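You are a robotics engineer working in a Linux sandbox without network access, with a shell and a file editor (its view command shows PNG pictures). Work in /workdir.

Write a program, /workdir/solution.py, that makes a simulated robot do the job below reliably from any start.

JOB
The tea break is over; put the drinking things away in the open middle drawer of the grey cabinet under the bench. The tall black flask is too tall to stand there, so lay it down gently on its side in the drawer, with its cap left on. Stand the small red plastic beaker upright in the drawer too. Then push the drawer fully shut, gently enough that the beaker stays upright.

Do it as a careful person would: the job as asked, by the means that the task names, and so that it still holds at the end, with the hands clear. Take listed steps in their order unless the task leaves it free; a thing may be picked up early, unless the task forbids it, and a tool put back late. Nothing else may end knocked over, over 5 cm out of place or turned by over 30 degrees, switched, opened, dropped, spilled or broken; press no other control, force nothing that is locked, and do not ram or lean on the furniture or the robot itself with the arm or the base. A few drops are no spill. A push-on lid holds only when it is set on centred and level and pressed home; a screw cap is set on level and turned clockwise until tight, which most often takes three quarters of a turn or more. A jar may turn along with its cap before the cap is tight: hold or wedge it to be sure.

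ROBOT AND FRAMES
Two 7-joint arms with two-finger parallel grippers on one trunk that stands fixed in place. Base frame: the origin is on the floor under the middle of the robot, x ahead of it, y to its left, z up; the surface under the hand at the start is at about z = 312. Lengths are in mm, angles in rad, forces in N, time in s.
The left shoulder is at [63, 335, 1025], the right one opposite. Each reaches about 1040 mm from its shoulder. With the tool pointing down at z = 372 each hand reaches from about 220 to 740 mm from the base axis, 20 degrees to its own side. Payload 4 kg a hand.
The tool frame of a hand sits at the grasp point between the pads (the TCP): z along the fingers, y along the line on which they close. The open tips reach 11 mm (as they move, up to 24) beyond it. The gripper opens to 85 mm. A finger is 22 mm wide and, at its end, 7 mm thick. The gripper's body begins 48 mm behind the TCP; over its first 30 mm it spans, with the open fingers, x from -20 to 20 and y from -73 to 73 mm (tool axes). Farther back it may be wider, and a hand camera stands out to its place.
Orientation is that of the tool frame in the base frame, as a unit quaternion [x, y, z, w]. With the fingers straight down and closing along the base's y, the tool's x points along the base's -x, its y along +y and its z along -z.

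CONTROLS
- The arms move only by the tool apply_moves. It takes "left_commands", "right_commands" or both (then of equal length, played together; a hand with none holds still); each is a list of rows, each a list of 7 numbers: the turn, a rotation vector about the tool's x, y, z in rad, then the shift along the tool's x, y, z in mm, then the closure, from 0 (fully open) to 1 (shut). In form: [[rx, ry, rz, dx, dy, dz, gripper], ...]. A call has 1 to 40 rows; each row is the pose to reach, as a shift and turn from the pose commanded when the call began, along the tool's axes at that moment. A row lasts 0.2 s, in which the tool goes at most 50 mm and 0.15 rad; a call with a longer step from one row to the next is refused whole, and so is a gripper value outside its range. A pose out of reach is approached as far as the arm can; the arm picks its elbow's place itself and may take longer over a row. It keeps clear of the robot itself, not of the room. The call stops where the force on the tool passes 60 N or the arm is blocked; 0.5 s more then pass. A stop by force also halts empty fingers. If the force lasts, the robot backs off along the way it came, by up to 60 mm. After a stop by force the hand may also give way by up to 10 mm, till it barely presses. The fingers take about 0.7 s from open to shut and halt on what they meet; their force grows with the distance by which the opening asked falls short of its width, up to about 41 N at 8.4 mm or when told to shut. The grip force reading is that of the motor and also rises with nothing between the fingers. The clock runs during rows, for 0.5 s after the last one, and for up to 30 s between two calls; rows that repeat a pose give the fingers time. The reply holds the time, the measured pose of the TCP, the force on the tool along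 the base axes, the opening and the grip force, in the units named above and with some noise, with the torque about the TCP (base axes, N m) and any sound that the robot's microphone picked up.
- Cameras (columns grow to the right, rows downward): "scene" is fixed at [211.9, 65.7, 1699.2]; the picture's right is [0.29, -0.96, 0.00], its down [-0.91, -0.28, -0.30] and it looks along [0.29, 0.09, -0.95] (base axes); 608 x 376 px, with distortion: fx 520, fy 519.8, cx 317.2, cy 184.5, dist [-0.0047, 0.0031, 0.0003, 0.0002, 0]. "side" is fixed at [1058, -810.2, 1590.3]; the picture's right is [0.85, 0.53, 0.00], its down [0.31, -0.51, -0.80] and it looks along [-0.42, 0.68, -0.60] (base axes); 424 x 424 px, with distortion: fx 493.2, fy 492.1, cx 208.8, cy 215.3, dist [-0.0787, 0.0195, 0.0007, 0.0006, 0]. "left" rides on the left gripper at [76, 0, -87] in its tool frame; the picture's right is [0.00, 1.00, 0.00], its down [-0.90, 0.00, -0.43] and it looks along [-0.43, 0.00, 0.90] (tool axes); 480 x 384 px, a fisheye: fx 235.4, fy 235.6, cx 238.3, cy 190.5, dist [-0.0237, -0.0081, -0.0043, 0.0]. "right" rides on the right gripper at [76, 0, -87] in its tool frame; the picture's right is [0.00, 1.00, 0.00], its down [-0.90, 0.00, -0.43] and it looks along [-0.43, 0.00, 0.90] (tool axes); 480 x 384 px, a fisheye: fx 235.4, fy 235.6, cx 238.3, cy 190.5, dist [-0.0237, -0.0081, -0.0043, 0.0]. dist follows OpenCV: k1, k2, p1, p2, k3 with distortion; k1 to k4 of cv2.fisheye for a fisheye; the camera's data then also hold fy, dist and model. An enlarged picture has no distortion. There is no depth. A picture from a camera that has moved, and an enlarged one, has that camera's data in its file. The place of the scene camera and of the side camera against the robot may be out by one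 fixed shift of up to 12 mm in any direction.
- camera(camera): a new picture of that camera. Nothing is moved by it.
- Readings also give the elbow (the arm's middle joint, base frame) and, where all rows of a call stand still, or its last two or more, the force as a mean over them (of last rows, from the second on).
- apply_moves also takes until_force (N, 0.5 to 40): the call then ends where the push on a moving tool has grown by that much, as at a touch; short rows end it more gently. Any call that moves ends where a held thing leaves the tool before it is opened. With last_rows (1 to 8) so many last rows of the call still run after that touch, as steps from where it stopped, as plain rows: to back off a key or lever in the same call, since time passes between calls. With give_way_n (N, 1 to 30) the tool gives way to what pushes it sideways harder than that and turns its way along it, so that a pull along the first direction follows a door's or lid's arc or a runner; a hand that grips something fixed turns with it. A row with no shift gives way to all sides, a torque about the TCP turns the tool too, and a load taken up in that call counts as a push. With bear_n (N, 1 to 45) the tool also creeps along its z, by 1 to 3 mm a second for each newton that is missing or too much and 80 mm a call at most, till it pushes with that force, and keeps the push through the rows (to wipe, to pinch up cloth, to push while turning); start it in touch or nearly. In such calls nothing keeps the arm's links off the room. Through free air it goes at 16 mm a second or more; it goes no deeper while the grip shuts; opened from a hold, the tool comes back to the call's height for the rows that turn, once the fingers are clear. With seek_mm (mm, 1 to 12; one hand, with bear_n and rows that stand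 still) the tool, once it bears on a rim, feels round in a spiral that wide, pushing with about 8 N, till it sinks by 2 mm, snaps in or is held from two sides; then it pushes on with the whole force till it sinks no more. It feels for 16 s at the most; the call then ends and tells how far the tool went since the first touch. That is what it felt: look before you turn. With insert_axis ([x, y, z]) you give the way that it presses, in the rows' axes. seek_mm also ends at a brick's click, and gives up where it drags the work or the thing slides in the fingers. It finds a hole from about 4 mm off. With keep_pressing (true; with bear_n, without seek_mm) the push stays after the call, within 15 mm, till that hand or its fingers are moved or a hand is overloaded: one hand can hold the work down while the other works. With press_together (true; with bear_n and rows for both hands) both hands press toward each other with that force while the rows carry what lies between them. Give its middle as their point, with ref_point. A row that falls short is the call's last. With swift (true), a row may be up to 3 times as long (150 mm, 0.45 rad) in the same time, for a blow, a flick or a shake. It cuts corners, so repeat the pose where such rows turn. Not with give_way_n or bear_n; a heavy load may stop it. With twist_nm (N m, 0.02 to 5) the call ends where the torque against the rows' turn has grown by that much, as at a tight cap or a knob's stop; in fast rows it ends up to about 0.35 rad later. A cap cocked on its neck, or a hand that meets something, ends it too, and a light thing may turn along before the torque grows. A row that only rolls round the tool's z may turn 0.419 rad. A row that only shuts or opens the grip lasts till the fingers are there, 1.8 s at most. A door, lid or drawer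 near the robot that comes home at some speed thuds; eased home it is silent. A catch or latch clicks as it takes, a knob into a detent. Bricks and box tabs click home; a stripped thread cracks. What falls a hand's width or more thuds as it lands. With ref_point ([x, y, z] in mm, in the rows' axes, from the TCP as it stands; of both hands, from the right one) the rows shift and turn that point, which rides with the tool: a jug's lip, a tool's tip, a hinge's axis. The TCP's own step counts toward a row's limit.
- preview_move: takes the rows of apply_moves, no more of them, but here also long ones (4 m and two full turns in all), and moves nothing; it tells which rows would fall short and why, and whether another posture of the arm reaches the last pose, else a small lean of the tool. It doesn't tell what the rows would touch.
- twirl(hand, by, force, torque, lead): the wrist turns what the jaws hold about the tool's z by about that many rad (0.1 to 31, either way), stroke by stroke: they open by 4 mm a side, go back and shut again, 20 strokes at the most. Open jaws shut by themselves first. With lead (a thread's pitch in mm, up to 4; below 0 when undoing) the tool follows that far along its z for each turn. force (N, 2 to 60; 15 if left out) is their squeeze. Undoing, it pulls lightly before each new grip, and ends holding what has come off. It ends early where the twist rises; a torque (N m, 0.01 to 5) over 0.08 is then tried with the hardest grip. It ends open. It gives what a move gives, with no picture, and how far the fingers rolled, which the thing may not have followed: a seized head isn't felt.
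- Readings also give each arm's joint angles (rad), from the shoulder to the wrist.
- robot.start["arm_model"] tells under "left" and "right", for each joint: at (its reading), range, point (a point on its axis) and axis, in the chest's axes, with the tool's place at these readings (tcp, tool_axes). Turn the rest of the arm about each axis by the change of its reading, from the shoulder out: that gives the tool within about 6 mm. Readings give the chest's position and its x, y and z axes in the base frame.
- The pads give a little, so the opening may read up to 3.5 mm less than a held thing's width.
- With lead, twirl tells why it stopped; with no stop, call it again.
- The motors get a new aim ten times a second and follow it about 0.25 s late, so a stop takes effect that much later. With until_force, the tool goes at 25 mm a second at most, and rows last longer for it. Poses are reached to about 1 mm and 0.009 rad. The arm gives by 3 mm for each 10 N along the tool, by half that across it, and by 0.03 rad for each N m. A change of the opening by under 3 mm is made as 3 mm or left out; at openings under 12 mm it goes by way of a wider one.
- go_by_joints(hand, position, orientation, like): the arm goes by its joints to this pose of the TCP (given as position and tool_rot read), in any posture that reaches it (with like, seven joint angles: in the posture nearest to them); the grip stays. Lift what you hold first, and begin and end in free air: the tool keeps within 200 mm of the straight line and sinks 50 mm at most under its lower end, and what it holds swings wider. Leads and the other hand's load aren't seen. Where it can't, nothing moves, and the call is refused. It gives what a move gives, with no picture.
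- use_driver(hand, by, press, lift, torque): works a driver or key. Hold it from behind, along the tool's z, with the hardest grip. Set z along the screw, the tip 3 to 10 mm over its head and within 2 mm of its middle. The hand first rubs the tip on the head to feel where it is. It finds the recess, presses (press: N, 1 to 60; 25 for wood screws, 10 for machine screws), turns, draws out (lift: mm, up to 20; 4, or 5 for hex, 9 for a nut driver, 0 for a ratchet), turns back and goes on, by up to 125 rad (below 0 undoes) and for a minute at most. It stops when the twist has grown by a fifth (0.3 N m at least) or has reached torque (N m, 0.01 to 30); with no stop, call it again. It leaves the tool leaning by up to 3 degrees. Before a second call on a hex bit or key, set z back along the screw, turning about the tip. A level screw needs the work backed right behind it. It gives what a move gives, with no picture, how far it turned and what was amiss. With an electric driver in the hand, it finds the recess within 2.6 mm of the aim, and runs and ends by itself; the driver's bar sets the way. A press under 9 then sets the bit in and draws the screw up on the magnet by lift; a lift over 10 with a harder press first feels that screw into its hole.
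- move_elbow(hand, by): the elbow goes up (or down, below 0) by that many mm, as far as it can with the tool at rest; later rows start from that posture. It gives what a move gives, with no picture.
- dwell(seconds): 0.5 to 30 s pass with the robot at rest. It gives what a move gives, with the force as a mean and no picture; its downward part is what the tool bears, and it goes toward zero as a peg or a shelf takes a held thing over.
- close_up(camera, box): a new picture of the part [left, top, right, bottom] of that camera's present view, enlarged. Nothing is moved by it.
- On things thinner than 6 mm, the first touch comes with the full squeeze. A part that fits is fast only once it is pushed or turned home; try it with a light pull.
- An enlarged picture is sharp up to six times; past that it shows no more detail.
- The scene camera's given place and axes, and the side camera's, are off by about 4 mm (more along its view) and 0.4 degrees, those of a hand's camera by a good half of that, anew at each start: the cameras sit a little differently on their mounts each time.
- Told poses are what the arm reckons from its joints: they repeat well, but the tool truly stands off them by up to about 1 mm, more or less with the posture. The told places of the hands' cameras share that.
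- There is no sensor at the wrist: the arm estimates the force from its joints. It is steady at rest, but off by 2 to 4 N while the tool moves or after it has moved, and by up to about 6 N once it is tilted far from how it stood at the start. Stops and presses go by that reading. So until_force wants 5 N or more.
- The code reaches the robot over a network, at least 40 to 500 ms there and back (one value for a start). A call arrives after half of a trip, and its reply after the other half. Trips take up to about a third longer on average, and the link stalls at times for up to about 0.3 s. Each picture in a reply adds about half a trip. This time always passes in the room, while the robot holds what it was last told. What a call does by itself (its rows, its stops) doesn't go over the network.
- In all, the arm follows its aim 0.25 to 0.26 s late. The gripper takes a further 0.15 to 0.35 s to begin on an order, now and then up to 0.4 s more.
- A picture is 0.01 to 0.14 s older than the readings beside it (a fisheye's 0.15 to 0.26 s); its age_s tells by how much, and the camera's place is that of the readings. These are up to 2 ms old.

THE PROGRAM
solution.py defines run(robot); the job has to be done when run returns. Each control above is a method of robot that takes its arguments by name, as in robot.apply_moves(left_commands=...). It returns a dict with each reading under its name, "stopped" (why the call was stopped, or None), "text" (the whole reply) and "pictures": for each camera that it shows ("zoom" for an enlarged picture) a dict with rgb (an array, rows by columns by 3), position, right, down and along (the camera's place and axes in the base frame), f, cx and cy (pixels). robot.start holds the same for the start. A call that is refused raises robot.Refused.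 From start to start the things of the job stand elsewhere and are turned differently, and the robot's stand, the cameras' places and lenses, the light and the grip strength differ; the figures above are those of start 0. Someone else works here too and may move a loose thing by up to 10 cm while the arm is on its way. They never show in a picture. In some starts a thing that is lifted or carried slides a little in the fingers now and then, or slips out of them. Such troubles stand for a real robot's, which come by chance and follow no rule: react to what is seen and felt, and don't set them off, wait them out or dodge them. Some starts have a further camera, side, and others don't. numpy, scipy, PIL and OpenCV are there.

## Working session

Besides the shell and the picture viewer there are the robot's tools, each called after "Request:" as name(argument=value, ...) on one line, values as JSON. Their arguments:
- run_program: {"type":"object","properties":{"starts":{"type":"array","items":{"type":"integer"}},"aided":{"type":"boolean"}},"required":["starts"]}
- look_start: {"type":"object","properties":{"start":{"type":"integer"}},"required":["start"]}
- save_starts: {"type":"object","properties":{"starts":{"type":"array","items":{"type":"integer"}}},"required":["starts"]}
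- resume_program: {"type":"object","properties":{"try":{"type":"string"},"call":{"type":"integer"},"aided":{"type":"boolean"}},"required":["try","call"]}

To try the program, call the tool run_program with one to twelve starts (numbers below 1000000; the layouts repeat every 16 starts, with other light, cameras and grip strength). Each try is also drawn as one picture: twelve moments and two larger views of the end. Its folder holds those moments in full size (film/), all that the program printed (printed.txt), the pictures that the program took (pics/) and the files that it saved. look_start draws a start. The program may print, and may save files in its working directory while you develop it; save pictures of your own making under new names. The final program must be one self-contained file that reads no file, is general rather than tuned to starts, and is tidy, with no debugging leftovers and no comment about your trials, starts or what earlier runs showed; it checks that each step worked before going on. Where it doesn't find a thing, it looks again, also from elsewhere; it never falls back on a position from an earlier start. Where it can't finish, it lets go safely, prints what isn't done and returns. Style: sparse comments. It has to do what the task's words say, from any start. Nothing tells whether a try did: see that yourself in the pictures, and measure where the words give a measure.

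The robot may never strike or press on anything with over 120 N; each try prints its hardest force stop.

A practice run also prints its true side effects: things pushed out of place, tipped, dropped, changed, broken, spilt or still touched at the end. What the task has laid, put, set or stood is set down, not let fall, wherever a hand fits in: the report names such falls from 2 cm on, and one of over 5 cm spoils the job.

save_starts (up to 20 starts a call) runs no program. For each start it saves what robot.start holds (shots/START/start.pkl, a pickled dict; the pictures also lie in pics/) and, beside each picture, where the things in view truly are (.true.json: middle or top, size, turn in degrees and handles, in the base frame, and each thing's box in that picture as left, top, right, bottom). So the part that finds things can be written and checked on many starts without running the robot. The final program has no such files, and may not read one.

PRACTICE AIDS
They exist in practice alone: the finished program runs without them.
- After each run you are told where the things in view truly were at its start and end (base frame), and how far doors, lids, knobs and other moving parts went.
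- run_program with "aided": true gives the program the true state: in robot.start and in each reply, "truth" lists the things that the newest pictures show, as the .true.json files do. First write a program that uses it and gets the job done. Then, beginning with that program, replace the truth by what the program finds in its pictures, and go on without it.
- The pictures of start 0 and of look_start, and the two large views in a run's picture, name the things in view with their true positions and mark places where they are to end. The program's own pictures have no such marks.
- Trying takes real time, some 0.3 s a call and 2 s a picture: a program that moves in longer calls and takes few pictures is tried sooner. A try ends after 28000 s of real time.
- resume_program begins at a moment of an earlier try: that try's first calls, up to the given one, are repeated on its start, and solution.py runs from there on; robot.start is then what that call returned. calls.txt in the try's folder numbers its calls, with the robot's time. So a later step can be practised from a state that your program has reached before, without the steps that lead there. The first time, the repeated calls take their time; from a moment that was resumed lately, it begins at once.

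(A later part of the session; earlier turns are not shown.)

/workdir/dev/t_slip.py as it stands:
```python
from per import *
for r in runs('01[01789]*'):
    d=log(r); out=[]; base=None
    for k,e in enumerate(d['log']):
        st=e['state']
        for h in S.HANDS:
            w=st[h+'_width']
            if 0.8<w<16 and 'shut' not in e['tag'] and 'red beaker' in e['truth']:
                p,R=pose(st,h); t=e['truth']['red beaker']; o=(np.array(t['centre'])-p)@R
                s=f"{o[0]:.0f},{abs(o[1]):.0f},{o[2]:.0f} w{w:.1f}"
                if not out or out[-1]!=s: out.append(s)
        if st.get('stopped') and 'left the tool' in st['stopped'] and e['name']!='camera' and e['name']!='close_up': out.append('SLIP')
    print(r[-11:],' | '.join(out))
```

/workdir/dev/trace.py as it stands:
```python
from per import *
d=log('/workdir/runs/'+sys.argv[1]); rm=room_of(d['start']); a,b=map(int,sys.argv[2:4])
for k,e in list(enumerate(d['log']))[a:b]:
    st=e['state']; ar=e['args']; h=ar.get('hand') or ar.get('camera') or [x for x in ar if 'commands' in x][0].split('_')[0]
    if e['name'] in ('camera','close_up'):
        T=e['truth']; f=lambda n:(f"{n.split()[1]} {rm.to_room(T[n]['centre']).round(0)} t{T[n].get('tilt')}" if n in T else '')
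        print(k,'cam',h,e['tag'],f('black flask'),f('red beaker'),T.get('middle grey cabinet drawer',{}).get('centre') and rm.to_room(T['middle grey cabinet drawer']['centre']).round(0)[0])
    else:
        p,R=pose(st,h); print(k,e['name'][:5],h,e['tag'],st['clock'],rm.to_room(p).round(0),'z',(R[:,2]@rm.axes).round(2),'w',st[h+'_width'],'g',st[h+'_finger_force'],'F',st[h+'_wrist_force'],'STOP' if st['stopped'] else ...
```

Request:
run_program(starts=[66,67,69,82,41,56,77,42], aided=true)

```text
start 66: the program ran to its end; ended at 416 s after 186 calls; force stops 0; side effects: none; picture: runs/020_start66/film.png
truly, at the start (base frame, mm): black flask middle [529.0, 307.0, 911.0], turned -123.0 degrees; middle grey cabinet drawer inside top [603.0, -62.0, 312.0], turned -45.0 degrees; red beaker middle [801.0, 210.0, 814.0], turned -89.0 degrees; middle grey cabinet drawer middle [558.0, -107.0, 348.0], slid to 400.0 (shut 0.0, open 455.0); flask cap middle [529.0, 307.0, 1035.0], turned -123.0 degrees; ribbed case lid middle [621.0, 635.0, 844.0], turned 63.0 degrees; ribbed case lid middle [520.0, 687.0, 869.0], turned 45.0 degrees
truly, at the end (base frame, mm): black flask middle [879.0, 125.0, 346.0], turned 135.0 degrees; red beaker middle [805.0, 249.0, 346.0], turned -39.0 degrees; middle grey cabinet drawer middle [841.0, 176.0, 348.0], slid to -0.0 (shut 0.0, open 455.0); top grey cabinet drawer middle [843.0, 179.0, 503.0], slid to 0.0 (shut 0.0, open 455.0); ribbed case lid middle [520.0, 687.0, 869.0], turned 45.0 degrees; card case middle [520.0, 687.0, 866.0], turned 45.0 degrees; ribbed case lid middle [518.0, 690.0, 844.0], turned 49.0 degrees; card case middle [518.0, 690.0, 841.0], turned 49.0 degrees; ribbed case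 lid middle [471.0, 778.0, 844.0], turned 37.0 degrees
truly, parts that move: middle grey cabinet drawer slides from 0 (shut) to 455 (open) mm: 400 at the start, 0 to 400 on the way, -0 at the end; top grey cabinet drawer slides from 0 (shut) to 455 (open) mm: 0 at the start, 0 to 0 on the way, 0 at the end; bottom grey cabinet drawer slides from 0 (shut) to 455 (open) mm: 0 at the start, 0 to 0 on the way, 0 at the end
  112 put/travel 229.6 stopped in row 7 (left hand): the held thing left the tool; the commanded pose is now the measured one None
The beaker needs another go: it slipped out of the fingers.
The flask and the beaker are in the drawer, and the drawer is shut.

start 67: the program ran to its end; ended at 278 s after 148 calls; force stops 0; side effects: none; picture: runs/020_start67/film.png
truly, at the start (base frame, mm): black flask middle [707.0, 235.0, 911.0], turned 13.0 degrees; middle grey cabinet drawer inside top [639.0, -26.0, 312.0], turned -45.0 degrees; red beaker middle [643.0, 401.0, 814.0], turned 145.0 degrees; middle grey cabinet drawer middle [593.0, -72.0, 348.0], slid to 400.0 (shut 0.0, open 455.0); flask cap middle [707.0, 235.0, 1035.0], turned 13.0 degrees
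truly, at the end (base frame, mm): black flask middle [915.0, 163.0, 346.0], turned -45.0 degrees; red beaker middle [794.0, 247.0, 346.0], turned 109.0 degrees; middle grey cabinet drawer middle [876.0, 211.0, 348.0], slid to -0.0 (shut 0.0, open 455.0); top grey cabinet drawer middle [879.0, 214.0, 503.0], slid to 0.0 (shut 0.0, open 455.0); ribbed case lid middle [555.0, 723.0, 869.0], turned 45.0 degrees; card case middle [555.0, 723.0, 866.0], turned 45.0 degrees; ribbed case lid middle [553.0, 725.0, 844.0], turned 49.0 degrees; ribbed case lid middle [506.0, 814.0, 844.0], turned 37.0 degrees; card case middle [553.0, 725.0, 841.0], turned 49.0 degrees; ribbed case lid middle [557.0, 726.0, 819.0], turned 45.0 degrees; ribbed case lid middle [509.0, 813.0, 819.0], turned 39.0 degrees
truly, parts that move: middle grey cabinet drawer slides from 0 (shut) to 455 (open) mm: 400 at the start, 0 to 400 on the way, -0 at the end; top grey cabinet drawer slides from 0 (shut) to 455 (open) mm: 0 at the start, 0 to 0 on the way, 0 at the end; bottom grey cabinet drawer slides from 0 (shut) to 455 (open) mm: 0 at the start, 0 to 0 on the way, 0 at the end
The flask and the beaker are in the drawer, and the drawer is shut.

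start 69: the program ran to its end; ended at 321 s after 179 calls; force stops 0; side effects: none; picture: runs/020_start69/film.png
truly, at the start (base frame, mm): black flask middle [634.0, 324.0, 911.0], turned 157.0 degrees; middle grey cabinet drawer inside top [674.0, -62.0, 312.0], turned -45.0 degrees; red beaker middle [682.0, 141.0, 814.0], turned 135.0 degrees; middle grey cabinet drawer middle [628.0, -107.0, 348.0], slid to 400.0 (shut 0.0, open 455.0); flask cap middle [634.0, 324.0, 1035.0], turned 157.0 degrees
truly, at the end (base frame, mm): black flask middle [960.0, 124.0, 346.0], turned 134.0 degrees; red beaker middle [827.0, 210.0, 346.0], turned 122.0 degrees; middle grey cabinet drawer middle [911.0, 176.0, 348.0], slid to -0.0 (shut 0.0, open 455.0); top grey cabinet drawer middle [914.0, 179.0, 503.0], slid to 0.0 (shut 0.0, open 455.0)
truly, parts that move: middle grey cabinet drawer slides from 0 (shut) to 455 (open) mm: 400 at the start, 0 to 400 on the way, -0 at the end; top grey cabinet drawer slides from 0 (shut) to 455 (open) mm: 0 at the start, 0 to 0 on the way, 0 at the end; bottom grey cabinet drawer slides from 0 (shut) to 455 (open) mm: 0 at the start, 0 to 0 on the way, 0 at the end
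The flask needs another go: it slid in the fingers.
The flask and the beaker are in the drawer, and the drawer is shut.

start 82: the program ran to its end; ended at 388 s after 225 calls; force stops 0; side effects: none; picture: runs/020_start82/film.png
truly, at the start (base frame, mm): black flask middle [529.0, 307.0, 911.0], turned -123.0 degrees; middle grey cabinet drawer inside top [603.0, -61.0, 312.0], turned -45.0 degrees; red beaker middle [801.0, 210.0, 814.0], turned -89.0 degrees; middle grey cabinet drawer middle [558.0, -107.0, 348.0], slid to 400.0 (shut 0.0, open 455.0); flask cap middle [529.0, 307.0, 1035.0], turned -123.0 degrees
truly, at the end (base frame, mm): black flask middle [878.0, 128.0, 346.0], turned 135.0 degrees; red beaker middle [717.0, 159.0, 346.0], turned -101.0 degrees; middle grey cabinet drawer middle [840.0, 176.0, 348.0], slid to -0.0 (shut 0.0, open 455.0); top grey cabinet drawer middle [843.0, 179.0, 503.0], slid to 0.0 (shut 0.0, open 455.0); ribbed case lid middle [519.0, 688.0, 869.0], turned 45.0 degrees; card case middle [519.0, 688.0, 866.0], turned 45.0 degrees; ribbed case lid middle [518.0, 690.0, 844.0], turned 49.0 degrees; card case middle [518.0, 690.0, 841.0], turned 49.0 degrees; ribbed case lid middle [470.0, 778.0, 844.0], turned 37.0 degrees
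truly, parts that move: middle grey cabinet drawer slides from 0 (shut) to 455 (open) mm: 400 at the start, 0 to 400 on the way, -0 at the end; top grey cabinet drawer slides from 0 (shut) to 455 (open) mm: 0 at the start, 0 to 0 on the way, 0 at the end; bottom grey cabinet drawer slides from 0 (shut) to 455 (open) mm: 0 at the start, 0 to 0 on the way, 0 at the end
  104 put/travel 176.8 stopped in row 6 (left hand): the held thing left the tool; the commanded pose is now the measured one None
The beaker needs another go: it slipped out of the fingers.
The beaker needs another go: it is not where it was.
  147 put/travel 231.7 stopped in row 7 (left hand): the held thing left the tool; the commanded pose is now the measured one None
The beaker needs another go: it slipped out of the fingers.
The flask and the beaker are in the drawer, and the drawer is shut.

start 41: the program ran to its end; ended at 377 s after 210 calls; force stops 0; side effects: none; picture: runs/020_start41/film.png
truly, at the start (base frame, mm): black flask middle [441.0, 393.0, 911.0], turned -118.0 degrees; middle grey cabinet drawer inside top [603.0, -62.0, 312.0], turned -45.0 degrees; red beaker middle [695.0, 224.0, 814.0], turned -78.0 degrees; middle grey cabinet drawer middle [558.0, -107.0, 348.0], slid to 400.0 (shut 0.0, open 455.0); flask cap middle [441.0, 393.0, 1035.0], turned -118.0 degrees; ribbed case lid middle [621.0, 635.0, 844.0], turned 63.0 degrees; ribbed case lid middle [520.0, 687.0, 869.0], turned 45.0 degrees; card case middle [621.0, 635.0, 841.0], turned 63.0 degrees; card case middle [520.0, 687.0, 866.0], turned 45.0 degrees; ribbed case lid middle [518.0, 690.0, 844.0], turned 49.0 degrees; ribbed case lid middle [621.0, 639.0, 819.0], turned 59.0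 degrees; ribbed case lid middle [745.0, 503.0, 791.0], turned -48.0 degrees; card case middle [518.0, 690.0, 841.0], turned 49.0 degrees
truly, at the end (base frame, mm): black flask middle [880.0, 124.0, 346.0], turned 135.0 degrees; red beaker middle [803.0, 248.0, 346.0], turned -86.0 degrees; middle grey cabinet drawer middle [841.0, 176.0, 348.0], slid to -0.0 (shut 0.0, open 455.0); top grey cabinet drawer middle [843.0, 179.0, 503.0], slid to 0.0 (shut 0.0, open 455.0); ribbed case lid middle [520.0, 687.0, 869.0], turned 45.0 degrees; card case middle [520.0, 687.0, 866.0], turned 45.0 degrees; ribbed case lid middle [518.0, 690.0, 844.0], turned 49.0 degrees; ribbed case lid middle [471.0, 778.0, 844.0], turned 37.0 degrees; card case middle [471.0, 778.0, 841.0], turned 37.0 degrees; ribbed case lid middle [521.0, 690.0, 819.0], turned 45.0 degrees; ribbed case lid middle [474.0, 778.0, 819.0], turned 39.0 degrees
truly, parts that move: middle grey cabinet drawer slides from 0 (shut) to 455 (open) mm: 400 at the start, 0 to 400 on the way, -0 at the end; top grey cabinet drawer slides from 0 (shut) to 455 (open) mm: 0 at the start, 0 to 0 on the way, 0 at the end; bottom grey cabinet drawer slides from 0 (shut) to 455 (open) mm: 0 at the start, 0 to 0 on the way, 0 at the end
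The flask needs another go: it slid in the fingers.
The flask needs another go: it slid in the fingers.
The flask needs another go: it slid in the fingers.
The flask and the beaker are in the drawer, and the drawer is shut.

start 56: the program ran to its end; ended at 316 s after 144 calls; force stops 0; side effects: none; picture: runs/020_start56/film.png
truly, at the start (base frame, mm): black flask middle [499.0, 270.0, 911.0], turned 30.0 degrees; middle grey cabinet drawer inside top [674.0, -132.0, 312.0], turned -45.0 degrees; red beaker middle [735.0, 106.0, 814.0], turned -15.0 degrees; middle grey cabinet drawer middle [629.0, -177.0, 348.0], slid to 400.0 (shut 0.0, open 455.0); flask cap middle [499.0, 270.0, 1035.0], turned 30.0 degrees
truly, at the end (base frame, mm): black flask middle [947.0, 52.0, 346.0], turned -45.0 degrees; red beaker middle [792.0, 97.0, 346.0], turned -46.0 degrees; middle grey cabinet drawer middle [911.0, 106.0, 348.0], slid to -0.0 (shut 0.0, open 455.0); top grey cabinet drawer middle [914.0, 108.0, 503.0], slid to 0.0 (shut 0.0, open 455.0); ribbed case lid middle [590.0, 617.0, 869.0], turned 45.0 degrees; card case middle [590.0, 617.0, 866.0], turned 45.0 degrees; ribbed case lid middle [541.0, 708.0, 844.0], turned 37.0 degrees
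truly, parts that move: middle grey cabinet drawer slides from 0 (shut) to 455 (open) mm: 400 at the start, 0 to 400 on the way, -0 at the end; top grey cabinet drawer slides from 0 (shut) to 455 (open) mm: 0 at the start, 0 to 0 on the way, 0 at the end; bottom grey cabinet drawer slides from 0 (shut) to 455 (open) mm: 0 at the start, 0 to 0 on the way, 0 at the end
The flask and the beaker are in the drawer, and the drawer is shut.

start 77: the program ran to its end; ended at 325 s after 148 calls; force stops 0; side effects: none; picture: runs/020_start77/film.png
truly, at the start (base frame, mm): black flask middle [636.0, 327.0, 911.0], turned -56.0 degrees; middle grey cabinet drawer inside top [603.0, -61.0, 312.0], turned -45.0 degrees; red beaker middle [726.0, 96.0, 814.0], turned -132.0 degrees; middle grey cabinet drawer middle [558.0, -107.0, 348.0], slid to 400.0 (shut 0.0, open 455.0); flask cap middle [636.0, 327.0, 1035.0], turned -56.0 degrees
truly, at the end (base frame, mm): black flask middle [888.0, 123.0, 346.0], turned -45.0 degrees; red beaker middle [803.0, 249.0, 346.0], turned -89.0 degrees; middle grey cabinet drawer middle [840.0, 176.0, 348.0], slid to -0.0 (shut 0.0, open 455.0); top grey cabinet drawer middle [843.0, 179.0, 503.0], slid to 0.0 (shut 0.0, open 455.0); ribbed case lid middle [519.0, 688.0, 869.0], turned 45.0 degrees; card case middle [519.0, 688.0, 866.0], turned 45.0 degrees; ribbed case lid middle [518.0, 690.0, 844.0], turned 49.0 degrees; card case middle [518.0, 690.0, 841.0], turned 49.0 degrees; ribbed case lid middle [470.0, 778.0, 844.0], turned 37.0 degrees
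truly, parts that move: middle grey cabinet drawer slides from 0 (shut) to 455 (open) mm: 400 at the start, 0 to 400 on the way, -0 at the end; top grey cabinet drawer slides from 0 (shut) to 455 (open) mm: 0 at the start, 0 to 0 on the way, 0 at the end; bottom grey cabinet drawer slides from 0 (shut) to 455 (open) mm: 0 at the start, 0 to 0 on the way, 0 at the end
The flask and the beaker are in the drawer, and the drawer is shut.

start 42: the program ran to its end; ended at 273 s after 262 calls; force stops 0; side effects: flask is still touched; picture: runs/020_start42/film.png
truly, at the start (base frame, mm): black flask middle [499.0, 252.0, 911.0], turned -12.0 degrees; middle grey cabinet drawer inside top [639.0, -97.0, 312.0], turned -45.0 degrees; red beaker middle [664.0, 378.0, 814.0], turned 92.0 degrees; middle grey cabinet drawer middle [593.0, -142.0, 348.0], slid to 400.0 (shut 0.0, open 455.0); flask cap middle [499.0, 252.0, 1035.0], turned -12.0 degrees; ribbed case lid middle [656.0, 600.0, 844.0], turned 63.0 degrees
truly, at the end (base frame, mm): black flask middle [722.0, 93.0, 965.0], turned -50.0 degrees; middle grey cabinet drawer inside top [639.0, -97.0, 312.0], turned -45.0 degrees; red beaker middle [664.0, 378.0, 814.0], turned 92.0 degrees; middle grey cabinet drawer middle [593.0, -142.0, 348.0], slid to 400.0 (shut 0.0, open 455.0); flask cap middle [723.0, 93.0, 1089.0], turned -50.0 degrees; ribbed case lid middle [1005.0, -8.0, 831.0], turned 46.0 degrees; card case middle [1005.0, -8.0, 828.0], turned 46.0 degrees; ribbed case lid middle [1004.0, -7.0, 806.0], turned 45.0 degrees; ribbed case lid middle [867.0, 366.0, 806.0], turned 54.0 degrees; card case middle [1004.0, -7.0, 803.0], turned 45.0 degrees; case base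 middle [1012.0, 251.0, 791.0], turned -6.0 degrees; ribbed case lid middle [555.0, 652.0, 869.0], turned 45.0 degrees; card case middle [555.0, 652.0, 866.0], turned 45.0 degrees; ribbed case lid middle [781.0, 468.0, 791.0], turned -48.0 degrees; ribbed case lid middle [553.0, 654.0, 844.0], turned 49.0 degrees; case base middle [966.0, 395.0, 791.0], turned -24.0 degrees
truly, parts that move: middle grey cabinet drawer slides from 0 (shut) to 455 (open) mm: 400 at the start, 400 to 400 on the way, 400 at the end
The flask needs another go: it slid in the fingers.
The flask needs another go: the way is no longer clear.
The flask needs another go: the way is no longer clear.
The flask needs another go: the way is no longer clear.
The flask needs another go: the way is no longer clear.
The flask needs another go: the way is no longer clear.
The flask needs another go: the way is no longer clear.
The flask needs another go: the way is no longer clear.
The flask needs another go: the way is no longer clear.
The flask needs another go: the way is no longer clear.
Not done: laying the flask in the drawer, standing the beaker in the drawer, shutting the drawer (the flask could not be put in the drawer).
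The hand could not be cleared: the way is no longer clear.
```

```bash
cd /workdir/dev; grep slid ../runs/020_start42/notes.txt | head -24 | cut -c1-120; python trace.py 020_start42 36 112 | grep -v "cam \(right\|left\|side\)" | cut -c1-150 | head -40; sed -i "s/runs('01\[01789\]\*')/runs(sys.argv[1])/" t_slip.py; python t_slip.py '020*' | cut -c1-330; grep slid ../runs/020_start41/notes.txt | cut -c1-120
```

```text
40 pick flask [0, 1] slid False err [-1. -2. -6.] tilt 1/0 
46 put/travel flask [0, 1] slid True err [ 2. -3. -2.] tilt 12/12 
56 put/travel flask [0, 1] slid False err [ 0. -0. -3.] tilt 13/13 
60 put/travel flask [0, 1] slid False err [ 2. -0. -4.] tilt 5/5 
64 put/travel flask [0, 1] slid False err [ 2. -2. -4.] tilt 6/5 
68 put/travel flask [0, 1] slid False err [ 3. -1. -4.] tilt 1/3 
78 put/travel flask [0, 1] slid False err [ 4. -2. -2.] tilt 4/4 
82 put/travel flask [0, 1] slid False err [ 4. -3. -2.] tilt 9/6 
86 put/travel flask [0, 1] slid False err [ 3. -2. -3.] tilt 12/10 
90 put/travel flask [0, 1] slid False err [ 1. -1. -4.] tilt 2/3 
100 put/travel flask [0, 1] slid False err [ 2. -2. -3.] tilt 14/12 
104 put/travel flask [0, 1] slid False err [ 2. -4. -2.] tilt 9/6 
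109 put/travel flask [0, 1] slid False err [ 4. -2. -2.] tilt 12/10 
113 put/travel flask [0, 1] slid False err [ 4. -2. -2.] tilt 2/3 
122 put/travel flask [0, 1] slid False err [ 2. -2. -2.] tilt 6/5 
126 put/travel flask [0, 1] slid False err [ 5. -0. -0.] tilt 6/3 
131 put/travel flask [0, 1] slid False err [ 4. -4. -1.] tilt 8/6 
135 put/travel flask [0, 1] slid False err [ 2. -2. -1.] tilt 3/1 
144 put/travel flask [0, 1] slid False err [-1. -1.  1.] tilt 15/14 
149 put/travel flask [0, 1] slid False err [ 1. -1.  1.] tilt 21/20 
154 put/travel flask [0, 1] slid False err [ 2. -4. -0.] tilt 20/19 
159 put/travel flask [0, 1] slid False err [ 2. -2. -1.] tilt 1/1 
167 put/travel flask [0, 1] slid False err [ 2. -5. -1.] tilt 15/14 
171 put/travel flask [0, 1] slid False err [ 2. -4. -0.] tilt 16/15 
36 apply right pick 76.9 [ 11. 347. 961.] z [ 0.43  0.9  -0.  ] w 68.5 g 31.7 F [0.9, -0.2, -4.0]  
37 cam scene pick/has_slid flask [ 11. 346. 961.] t0 beaker [218. 318. 814.] t0 -200.0
41 cam scene put/track flask [ 12. 347. 961.] t0 beaker [218. 318. 814.] t0 -200.0
42 apply right put/travel 85.5 [  43.  240. 1014.] z [ 0.51  0.84 -0.18] w 67.6 g 31.4 F [0.0, -0.6, -3.1]  
43 cam scene put/travel/has_slid flask [ 28. 236. 952.] t12 beaker [218. 318. 814.] t0 -200.0
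46 apply right put/travel/back_off 87.8 [  44.  240. 1054.] z [ 0.51  0.84 -0.18] w 67.6 g 31.1 F [3.2, 0.2, -2.5]  
47 cam scene put/track flask [ 29. 235. 991.] t12 beaker [218. 318. 814.] t0 -200.0
51 cam scene put/track flask [ 29. 235. 991.] t12 beaker [218. 318. 814.] t0 -200.0
52 apply right put/travel 93.8 [  45.  255. 1070.] z [ 0.56  0.83 -0.04] w 67.6 g 31.0 F [0.5, -1.1, -2.8]  
53 cam scene put/travel/has_slid flask [  32.  261. 1006.] t13 beaker [218. 318. 814.] t0 -200.0
56 apply right put/travel 96.5 [  49.  192. 1086.] z [ 0.68  0.73 -0.07] w 67.2 g 29.5 F [-1.0, -0.5, -2.5]  
57 cam scene put/travel/has_slid flask [  42.  192. 1022.] t5 beaker [218. 318. 814.] t0 -200.0
60 apply right put/travel 99.2 [  58.  160. 1098.] z [0.72 0.69 0.01] w 67.2 g 29.2 F [0.6, -3.0, -2.0]  
61 cam scene put/travel/has_slid flask [  62.  158. 1033.] t5 beaker [218. 318. 814.] t0 -200.0
64 apply right put/travel 101.9 [  70.  149. 1031.] z [ 0.77  0.64 -0.  ] w 67.2 g 29.4 F [-1.2, -3.0, -2.6]  
65 cam scene put/travel/has_slid flask [ 70. 148. 966.] t3 beaker [218. 318. 814.] t0 -200.0
70 cam scene put/check_way/track flask [ 70. 149. 967.] t3 beaker [218. 318. 814.] t0 -200.0
73 cam scene put/track flask [ 70. 149. 967.] t3 beaker [218. 318. 814.] t0 -200.0
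74 apply right put/travel 111.5 [  66.  122. 1089.] z [0.79 0.61 0.02] w 67.2 g 29.3 F [1.3, -1.0, -3.1]  
75 cam scene put/travel/has_slid flask [  68.  122. 1025.] t4 beaker [218. 318. 814.] t0 -200.0
78 apply right put/travel 113.6 [  46.  152. 1079.] z [ 0.8   0.59 -0.08] w 67.2 g 29.7 F [3.6, -5.9, -1.8]  
79 cam scene put/travel/has_slid flask [  46.  144. 1015.] t6 beaker [218. 318. 814.] t0 -200.0
82 apply right put/travel 115.9 [  59.  171. 1091.] z [ 0.78  0.62 -0.03] w 67.2 g 29.1 F [1.6, -4.1, -2.8]  
83 cam scene put/travel/has_slid flask [  66.  162. 1027.] t10 beaker [218. 318. 814.] t0 -200.0
86 apply right put/travel 118.8 [  70.  213. 1030.] z [0.77 0.64 0.  ] w 66.4 g 27.6 F [2.0, -1.6, -3.2]  
87 cam scene put/travel/has_slid flask [ 70. 213. 965.] t3 beaker [218. 318. 814.] t0 -200.0
92 cam scene put/check_way/track flask [ 70. 213. 966.] t3 beaker [218. 318. 814.] t0 -200.0
95 cam scene put/track flask [ 70. 213. 966.] t3 beaker [218. 318. 814.] t0 -200.0
96 apply right put/travel 128.4 [  36.  188. 1094.] z [ 0.68  0.73 -0.03] w 66.4 g 27.6 F [-0.1, -1.0, -2.4]  
97 cam scene put/travel/has_slid flask [  45.  177. 1031.] t12 beaker [218. 318. 814.] t0 -200.0
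100 apply right put/travel 132.4 [  54.   44. 1058.] z [ 0.83  0.56 -0.04] w 66.4 g 27.9 F [0.4, -2.1, -1.7]  
101 cam scene put/travel/has_slid flask [ 56.  37. 994.] t6 beaker [218. 318. 814.] t0 -200.0
104 apply right put/travel 134.5 [  70.   67. 1076.] z [ 0.79  0.61 -0.  ] w 66.4 g 27.5 F [0.8, -3.3, -1.7]  
105 go_by right put/travel/go_by_joints 135.7 [  70.   67. 1075.] z [ 0.79  0.61 -0.  ] w 66.4 g 27.5 F [1.0, -1.1, -3.5]  
106 cam scene put/travel/has_slid flask [  76.   58. 1011.] t10 beaker [218. 318. 814.] t0 -200.0
109 apply right put/travel 138.5 [  69.   84. 1030.] z [ 0.77  0.64 -0.  ] w 66.4 g 27.6 F [1.9, -5.0, -1.5]  
110 cam scene put/travel/has_slid flask [ 69.  85. 965.] t3 beaker [218. 318. 814.] t0 -200.0
020_start41 -1,39,13 w5.2 | -1,39,13 w4.8 | -1,39,14 w4.8 | -1,39,13 w4.8 | -1,40,14 w4.8 | -1,39,13 w4.8 | -0,39,13 w4.8 | -1,39,13 w4.8 | -2,39,13 w4.8
020_start42 
020_start56 -2,38,15 w6.0 | -2,38,14 w6.0 | -1,39,14 w5.6 | -1,38,14 w5.6 | -0,39,13 w5.2 | -1,38,14 w5.2 | -1,38,13 w5.2 | -0,38,13 w5.2 | -1,39,13 w5.2 | -0,38,13 w5.2 | -0,39,14 w5.2 | -1,39,14 w5.2 | -1,38,14 w5.2 | -1,39,14 w5.2
020_start66 -3,38,15 w6.8 | -1,38,16 w6.0 | SLIP | 2,38,16 w6.0 | 0,38,16 w5.2 | 1,39,16 w5.2 | 1,38,16 w5.2 | 1,39,16 w5.2 | 1,39,17 w5.2 | 1,39,17 w4.5 | 0,39,17 w4.5 | 1,39,17 w4.5 | 0,39,17 w4.5 | 1,39,17 w4.5 | 1,39,16 w4.5 | 0,39,17 w4.5 | -0,39,17 w4.5 | 0,39,17 w4.5
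020_start67 0,39,13 w4.9 | -0,39,13 w4.9 | -0,39,14 w4.9 | 0,39,13 w4.9 | -0,40,13 w4.9 | -0,39,13 w4.9 | -1,39,14 w4.9 | -0,39,14 w4.9 | -0,39,13 w4.9 | -1,39,13 w4.9 | -1,39,14 w4.9 | -1,39,13 w4.9
020_start69 -0,38,12 w5.5 | 0,38,12 w5.5 | -0,39,13 w5.3 | -1,39,13 w5.3 | -1,38,12 w5.3 | -1,39,12 w5.3 | -1,39,13 w5.3 | -1,39,12 w5.3 | -0,39,12 w5.3 | -1,39,12 w5.3
020_start77 -0,39,13 w4.4 | -1,39,15 w4.4 | -0,39,15 w4.4 | -1,39,14 w4.4 | -0,40,15 w4.4 | -0,40,14 w4.4 | -1,39,14 w4.4 | -0,39,15 w4.4
020_start82 -3,38,15 w6.8 | 0,40,17 w5.6 | -1,40,18 w5.6 | SLIP | 10,38,19 w8.5 | SLIP | 1,38,16 w5.6 | 2,39,17 w5.6 | 2,38,17 w5.6 | 2,38,16 w5.6 | 2,39,16 w5.6 | 2,38,16 w5.6 | 1,39,16 w4.4 | 1,38,16 w4.4 | 1,39,16 w4.4 | 1,39,17 w4.4 | 1,39,16 w4.4 | 1,38,17 w4.4 | 0,38,17 w4.4 | 1,38,17 w4.4 | 0,39,17 w4.0 | -0,38,18 w4.0 | 
39 pick flask [0, 1] slid True err [-0.  1.  4.] tilt 1/0 
70 pick flask [0, 1] slid False err [ 0. -1.  3.] tilt 1/0 
76 put/travel flask [0, 1] slid False err [1. 0. 6.] tilt 7/7 
81 put/travel flask [0, 1] slid False err [3. 2. 9.] tilt 17/17 
85 put/travel flask [0, 1] slid True err [ 5.  5. 17.] tilt 20/21 
96 put/travel flask [0, 0] slid False err [13. 14. 12.] tilt 57/57 
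100 put/travel flask [0, 0] slid False err [17.  9.  9.] tilt 77/80 
105 put/travel flask [0, 0] slid True err [ 6.  5. -2.] tilt 95/95 
115 put/travel flask [0, 0] slid False err [ 5.  3. -2.] tilt 94/95 
119 put/travel flask [0, 0] slid False err [ 7.  3. -0.] tilt 95/94 
123 put/travel flask [0, 0] slid False err [7. 4. 1.] tilt 93/92 
127 put/travel flask [0, 0] slid False err [4. 3. 0.] tilt 89/89 
```

```bash
cd /workdir; ls; wc -l src/*; cat build.sh; cat src/a_head.py src/b_arm.py
```

```text
__pycache__
build.sh
dev
pics
runs
shots
solution.py
src
src_ctx2
src_ctx3
start0
  138 src/a_head.py
   76 src/b_arm.py
  244 src/c_plan.py
  367 src/d_see.py
  140 src/e_body.py
  390 src/f_job.py
    1 src/y_b.py
   39 src/y_drop.py
   21 src/y_high.py
   70 src/y_topple.py
   17 src/y_zoom.py
   85 src/z_log.py
 1588 total
#!/bin/bash
cd /workdir
python - "$@" <<'P'
import sys
parts=['a_head','b_arm','c_plan','d_see','e_body','f_job']+sys.argv[1:]
open('solution.py','w').write('\n\n\n'.join(open(f'src/{p}.py').read().strip('\n') for p in parts)+'\n')
P
python -m py_compile solution.py && python -m pyflakes solution.py 2>/dev/null; wc -l solution.py
"""Lay the flask and stand the beaker in the open drawer, then push the drawer shut.

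Lengths are in mm. The room frame has its origin on the floor under the middle of the
cabinet's face, x into the cabinet, y to the left and z up. Its place is found in pictures.
"""
from collections import namedtuple
from itertools import product

import cv2
import numpy as np
from scipy.ndimage import maximum_filter1d
from scipy.spatial.transform import Rotation

UP = np.array([0.0, 0.0, 1.0])
HANDS = ("left", "right")

BENCH_Z, BENCH_EDGE = 780.0, -30.0
DRAWER_Z, WALL_TOP, PANEL_TOP = 312.0, 423.0, 458.0
INNER_HALF, OUTER_HALF, PANEL, PANEL_HALF = 165.5, 177.5, 18.0, 207.0
INNER_FRONT = 31.0
WORK_AREA = (BENCH_EDGE, 380, -80, 720)  # the bench's free part

# Boxes are x0, x1, y0, y1, z0, z1: the furniture in the room frame, the trunk in the base frame.
FURNITURE = [
    (BENCH_EDGE - 12, 1000, -700, 2500, 690, BENCH_Z),
    (-30, 1000, 230, 2500, 0, 700),
    (-30, 1000, -700, -230, 0, 700),
    (0, 600, -230, 230, 0, 700),
    (-44, 0, -85, 85, 512, 526),  # top drawer's handle
    (-22, 284, -513, -107, BENCH_Z, 952),  # crate
    (285, 1000, -700, 350, BENCH_Z, 835),  # cases
    (265, 1000, 350, 2500, BENCH_Z, 885),
    (400, 1000, -700, 2500, BENCH_Z, 1020),
    (250, 1000, 950, 2500, BENCH_Z, 1400),
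]
TRUNK = [
    (-95, 175, -465, 465, 685, 742),
    (-85, 85, -85, 85, 0, 700),
    (-230, 230, -230, 230, 0, 160),
    (-95, -15, -40, 40, 740, 1600),
    (-130, 70, -130, 130, 1440, 1700),
]

Thing = namedtuple("Thing", "name radius height")
FLASK = Thing("flask", 34.3, 266.0)
BEAKER = Thing("beaker", 42.0, 68.0)
THINGS = (FLASK, BEAKER)
Place = namedtuple("Place", "foot axis")
State = namedtuple("State", "in_drawer stance")
UPRIGHT, LYING, UPENDED = 1, 0, -1
FLASK_GRIP = 132.0  # height of the grip above the flask's foot
OPEN = 85.0
SHUT_TIP = 24.0  # how far the shut fingers reach beyond the TCP
PUSH_Z = 425.0
STANDOFF, LIFT, DESCENT = 130.0, 50.0, 250.0
MOUNT = np.array([76.0, 0.0, -87.0])  # a hand camera's nominal place in the tool frame


class Setback(Exception):
    """A step did not work as planned."""


def unit(v):
    v = np.asarray(v, float)
    return v / (np.linalg.norm(v, axis=-1, keepdims=True) + 1e-12)


def heading(angle, dip=0.0):
    """Unit vector at this angle round z, dipping below the horizontal."""
    angle, dip = np.broadcast_arrays(angle, dip)
    return np.stack([np.cos(angle) * np.cos(dip), np.sin(angle) * np.cos(dip), -np.sin(dip)], -1)


def frame(z, x_hint):
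    z = unit(z)
    y = unit(np.cross(z, x_hint))
    return np.stack([np.cross(y, z), y, z], -1)


def turn(rotvec):
    return Rotation.from_rotvec(rotvec).as_matrix()


def rotvec(matrix):
    return Rotation.from_matrix(matrix).as_rotvec()


def middle(thing, place):
    return place.foot + place.axis * thing.height / 2


def state_of(place):
    return State(place.foot[2] < WALL_TOP, round(place.axis[2] / 1.4))


def grid(*ranges):
    return np.stack(np.meshgrid(*ranges, indexing="ij"), -1).reshape(-1, len(ranges)).astype(float)


def lay_out(thing, room, state, spots, angles):
    """Places of the thing at rest, its middle over these spots (room x, y); lying, it points at the angles (room)."""
    rise = thing.height / 2 if state.stance else thing.radius
    level = np.full(len(spots), rise + (DRAWER_Z if state.in_drawer else BENCH_Z))
    axes = heading(angles + room.yaw, -state.stance * np.pi / 2)
    return Place(room.to_base(np.column_stack([spots, level])) - axes * thing.height / 2, axes)


class Room:
    """Where the cabinet stands, and how far its drawer is out."""

    def __init__(self, x, y, yaw, gap):
        self.origin = np.array([x, y, 0.0])
        self.yaw, self.gap = yaw, gap
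        self.axes = turn(UP * yaw)

    def to_base(self, p):
        return np.asarray(p, float) @ self.axes.T + self.origin

    def to_room(self, p):
        return (np.asarray(p, float) - self.origin) @ self.axes

    def area(self, in_drawer):
        """Where the middle of a thing may be, as x0, x1, y0, y1."""
        return (INNER_FRONT + 30 - self.gap, 0, -135, 140) if in_drawer else WORK_AREA

    @staticmethod
    def drawer_boxes(gap):
        outer = OUTER_HALF
        return [
            (-gap, PANEL - gap, -PANEL_HALF, PANEL_HALF, 280, PANEL_TOP),
            (-44 - gap, -gap, -85, 85, 361, 375),
            (-gap, INNER_FRONT - gap, -outer, outer, 280, WALL_TOP),
            (-gap, 50, INNER_HALF, outer, 280, WALL_TOP),
            (-gap, 50, -outer, -INNER_HALF, 280, WALL_TOP),
            (-gap, 50, -outer, outer, 280, DRAWER_Z),
        ]


# ---------------------------------------------------------------- arms

def hand_balls(width):
    """Balls (x, y, z, radius) that cover the wrist, its cameras and the gripper, in the tool frame."""
    half = width / 2
    tip = SHUT_TIP - 13 * (width / OPEN) ** 2
    balls = [(0, 0, -250, 56), (0, 0, -200, 48), (0, 0, -155, 48), (0, 0, -112, 46), (0, 0, -72, 27),
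             (58, 27, -168, 36), (58, -27, -168, 36), (82, 0, -97, 27), (55, 0, -120, 24)]
    for s in (-1, 1):
        balls += [(0, s * (half + 4), tip - 11, 13), (0, s * (half + 7), tip - 29, 15),
                  (0, s * (0.75 * half + 20), tip - 52, 23), (0, s * (0.4 * half + 32), -76, 27)]
    return np.array(balls, float)


class Arm:
    """Kinematics of one arm, for many postures at once."""

    def __init__(self, start, hand):
        model = start["arm_model"][hand]
        axes, chest = np.array(start["chest axes"]).T, np.array(start["chest position"])
        self.hand = hand
        self.side = 1 if hand == "left" else -1
        self.zero = np.array(model["at"])
        self.low, self.high = np.array(model["range"]).T
        self.points = np.array(model["point"]) @ axes.T + chest
        self.axes = unit(np.array(model["axis"]) @ axes.T)
        self.skew = np.cross(np.eye(3), self.axes[:, None])
        self.tcp = axes @ model["tcp"] + chest
        self.tool = axes @ np.array(model["tool_axes"]).T

    def forward(self, q):
        """TCP, tool axes, joint points and joint axes for postures q (n by 7)."""
        rot, shift = np.tile(np.eye(3), (len(q), 1, 1)), np.zeros((len(q), 3))
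        points, axes = [], []
        for point, axis, k, angle in zip(self.points, self.axes, self.skew, (q - self.zero).T):
            points.append(rot @ point + shift)
            axes.append(rot @ axis)
            angle = angle[:, None, None]
            rot = rot @ (np.eye(3) + np.sin(angle) * k + (1 - np.cos(angle)) * (k @ k))
            shift = points[-1] - rot @ point
        return rot @ self.tcp + shift, rot @ self.tool, np.stack(points, 1), np.stack(axes, 1)

    def solve(self, q, p, rot, rounds, damping=1e-4):
        """Least joint motion toward tool poses; also tells which of them were reached."""
        for k in range(rounds + 1):
            tcp, tool, points, axes = self.forward(q)
            error = np.hstack([(p - tcp) / 500, rotvec(rot @ tool.transpose(0, 2, 1))])
            if k == rounds:
                return q, np.abs(error).max(1) < 0.004
            jac = np.concatenate([np.cross(axes, tcp[:, None] - points) / 500, axes], 2)
            square = jac.transpose(0, 2, 1) @ jac + damping * np.eye(6)
            step = (jac @ np.linalg.solve(square, error[..., None]))[..., 0]
            step /= np.maximum(1, np.abs(step).max(1, keepdims=True) / 0.5)
            q = np.clip(q + step, self.low + 0.1, self.high - 0.1)

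    def slack(self, q):
        """Angle left to the nearest joint limit."""
        return np.minimum(q - self.low, self.high - q).min(-1)

    def balls(self, q, tool_balls):
        """Centres and radii of balls over the upper arm (5), the forearm (5) and the hand."""
        tcp, tool, points, _ = self.forward(q)
        shoulder, elbow, wrist = points[:, 1, None], points[:, 3, None], points[:, 5, None]
        share = np.linspace(0.2, 1, 5)[:, None]
        centres = np.concatenate([shoulder + share * (elbow - shoulder), elbow + share * (wrist - elbow),
                                  tcp[:, None] + tool_balls[:, :3] @ tool.transpose(0, 2, 1)], 1)
        radii = np.r_[68, 60, 62, 70, 78, 68, 54, 50, 60, 68, tool_balls[:, 3]]
        return centres, radii, tool

    def post(self):
        """Balls over the arm's foot and shoulder."""
        shoulder = self.points[1]
        return np.array([[*self.points[0, :2], shoulder[2] - drop, radius]
                         for drop, radius in ((0, 78), (70, 66), (140, 56), (210, 58))])
```

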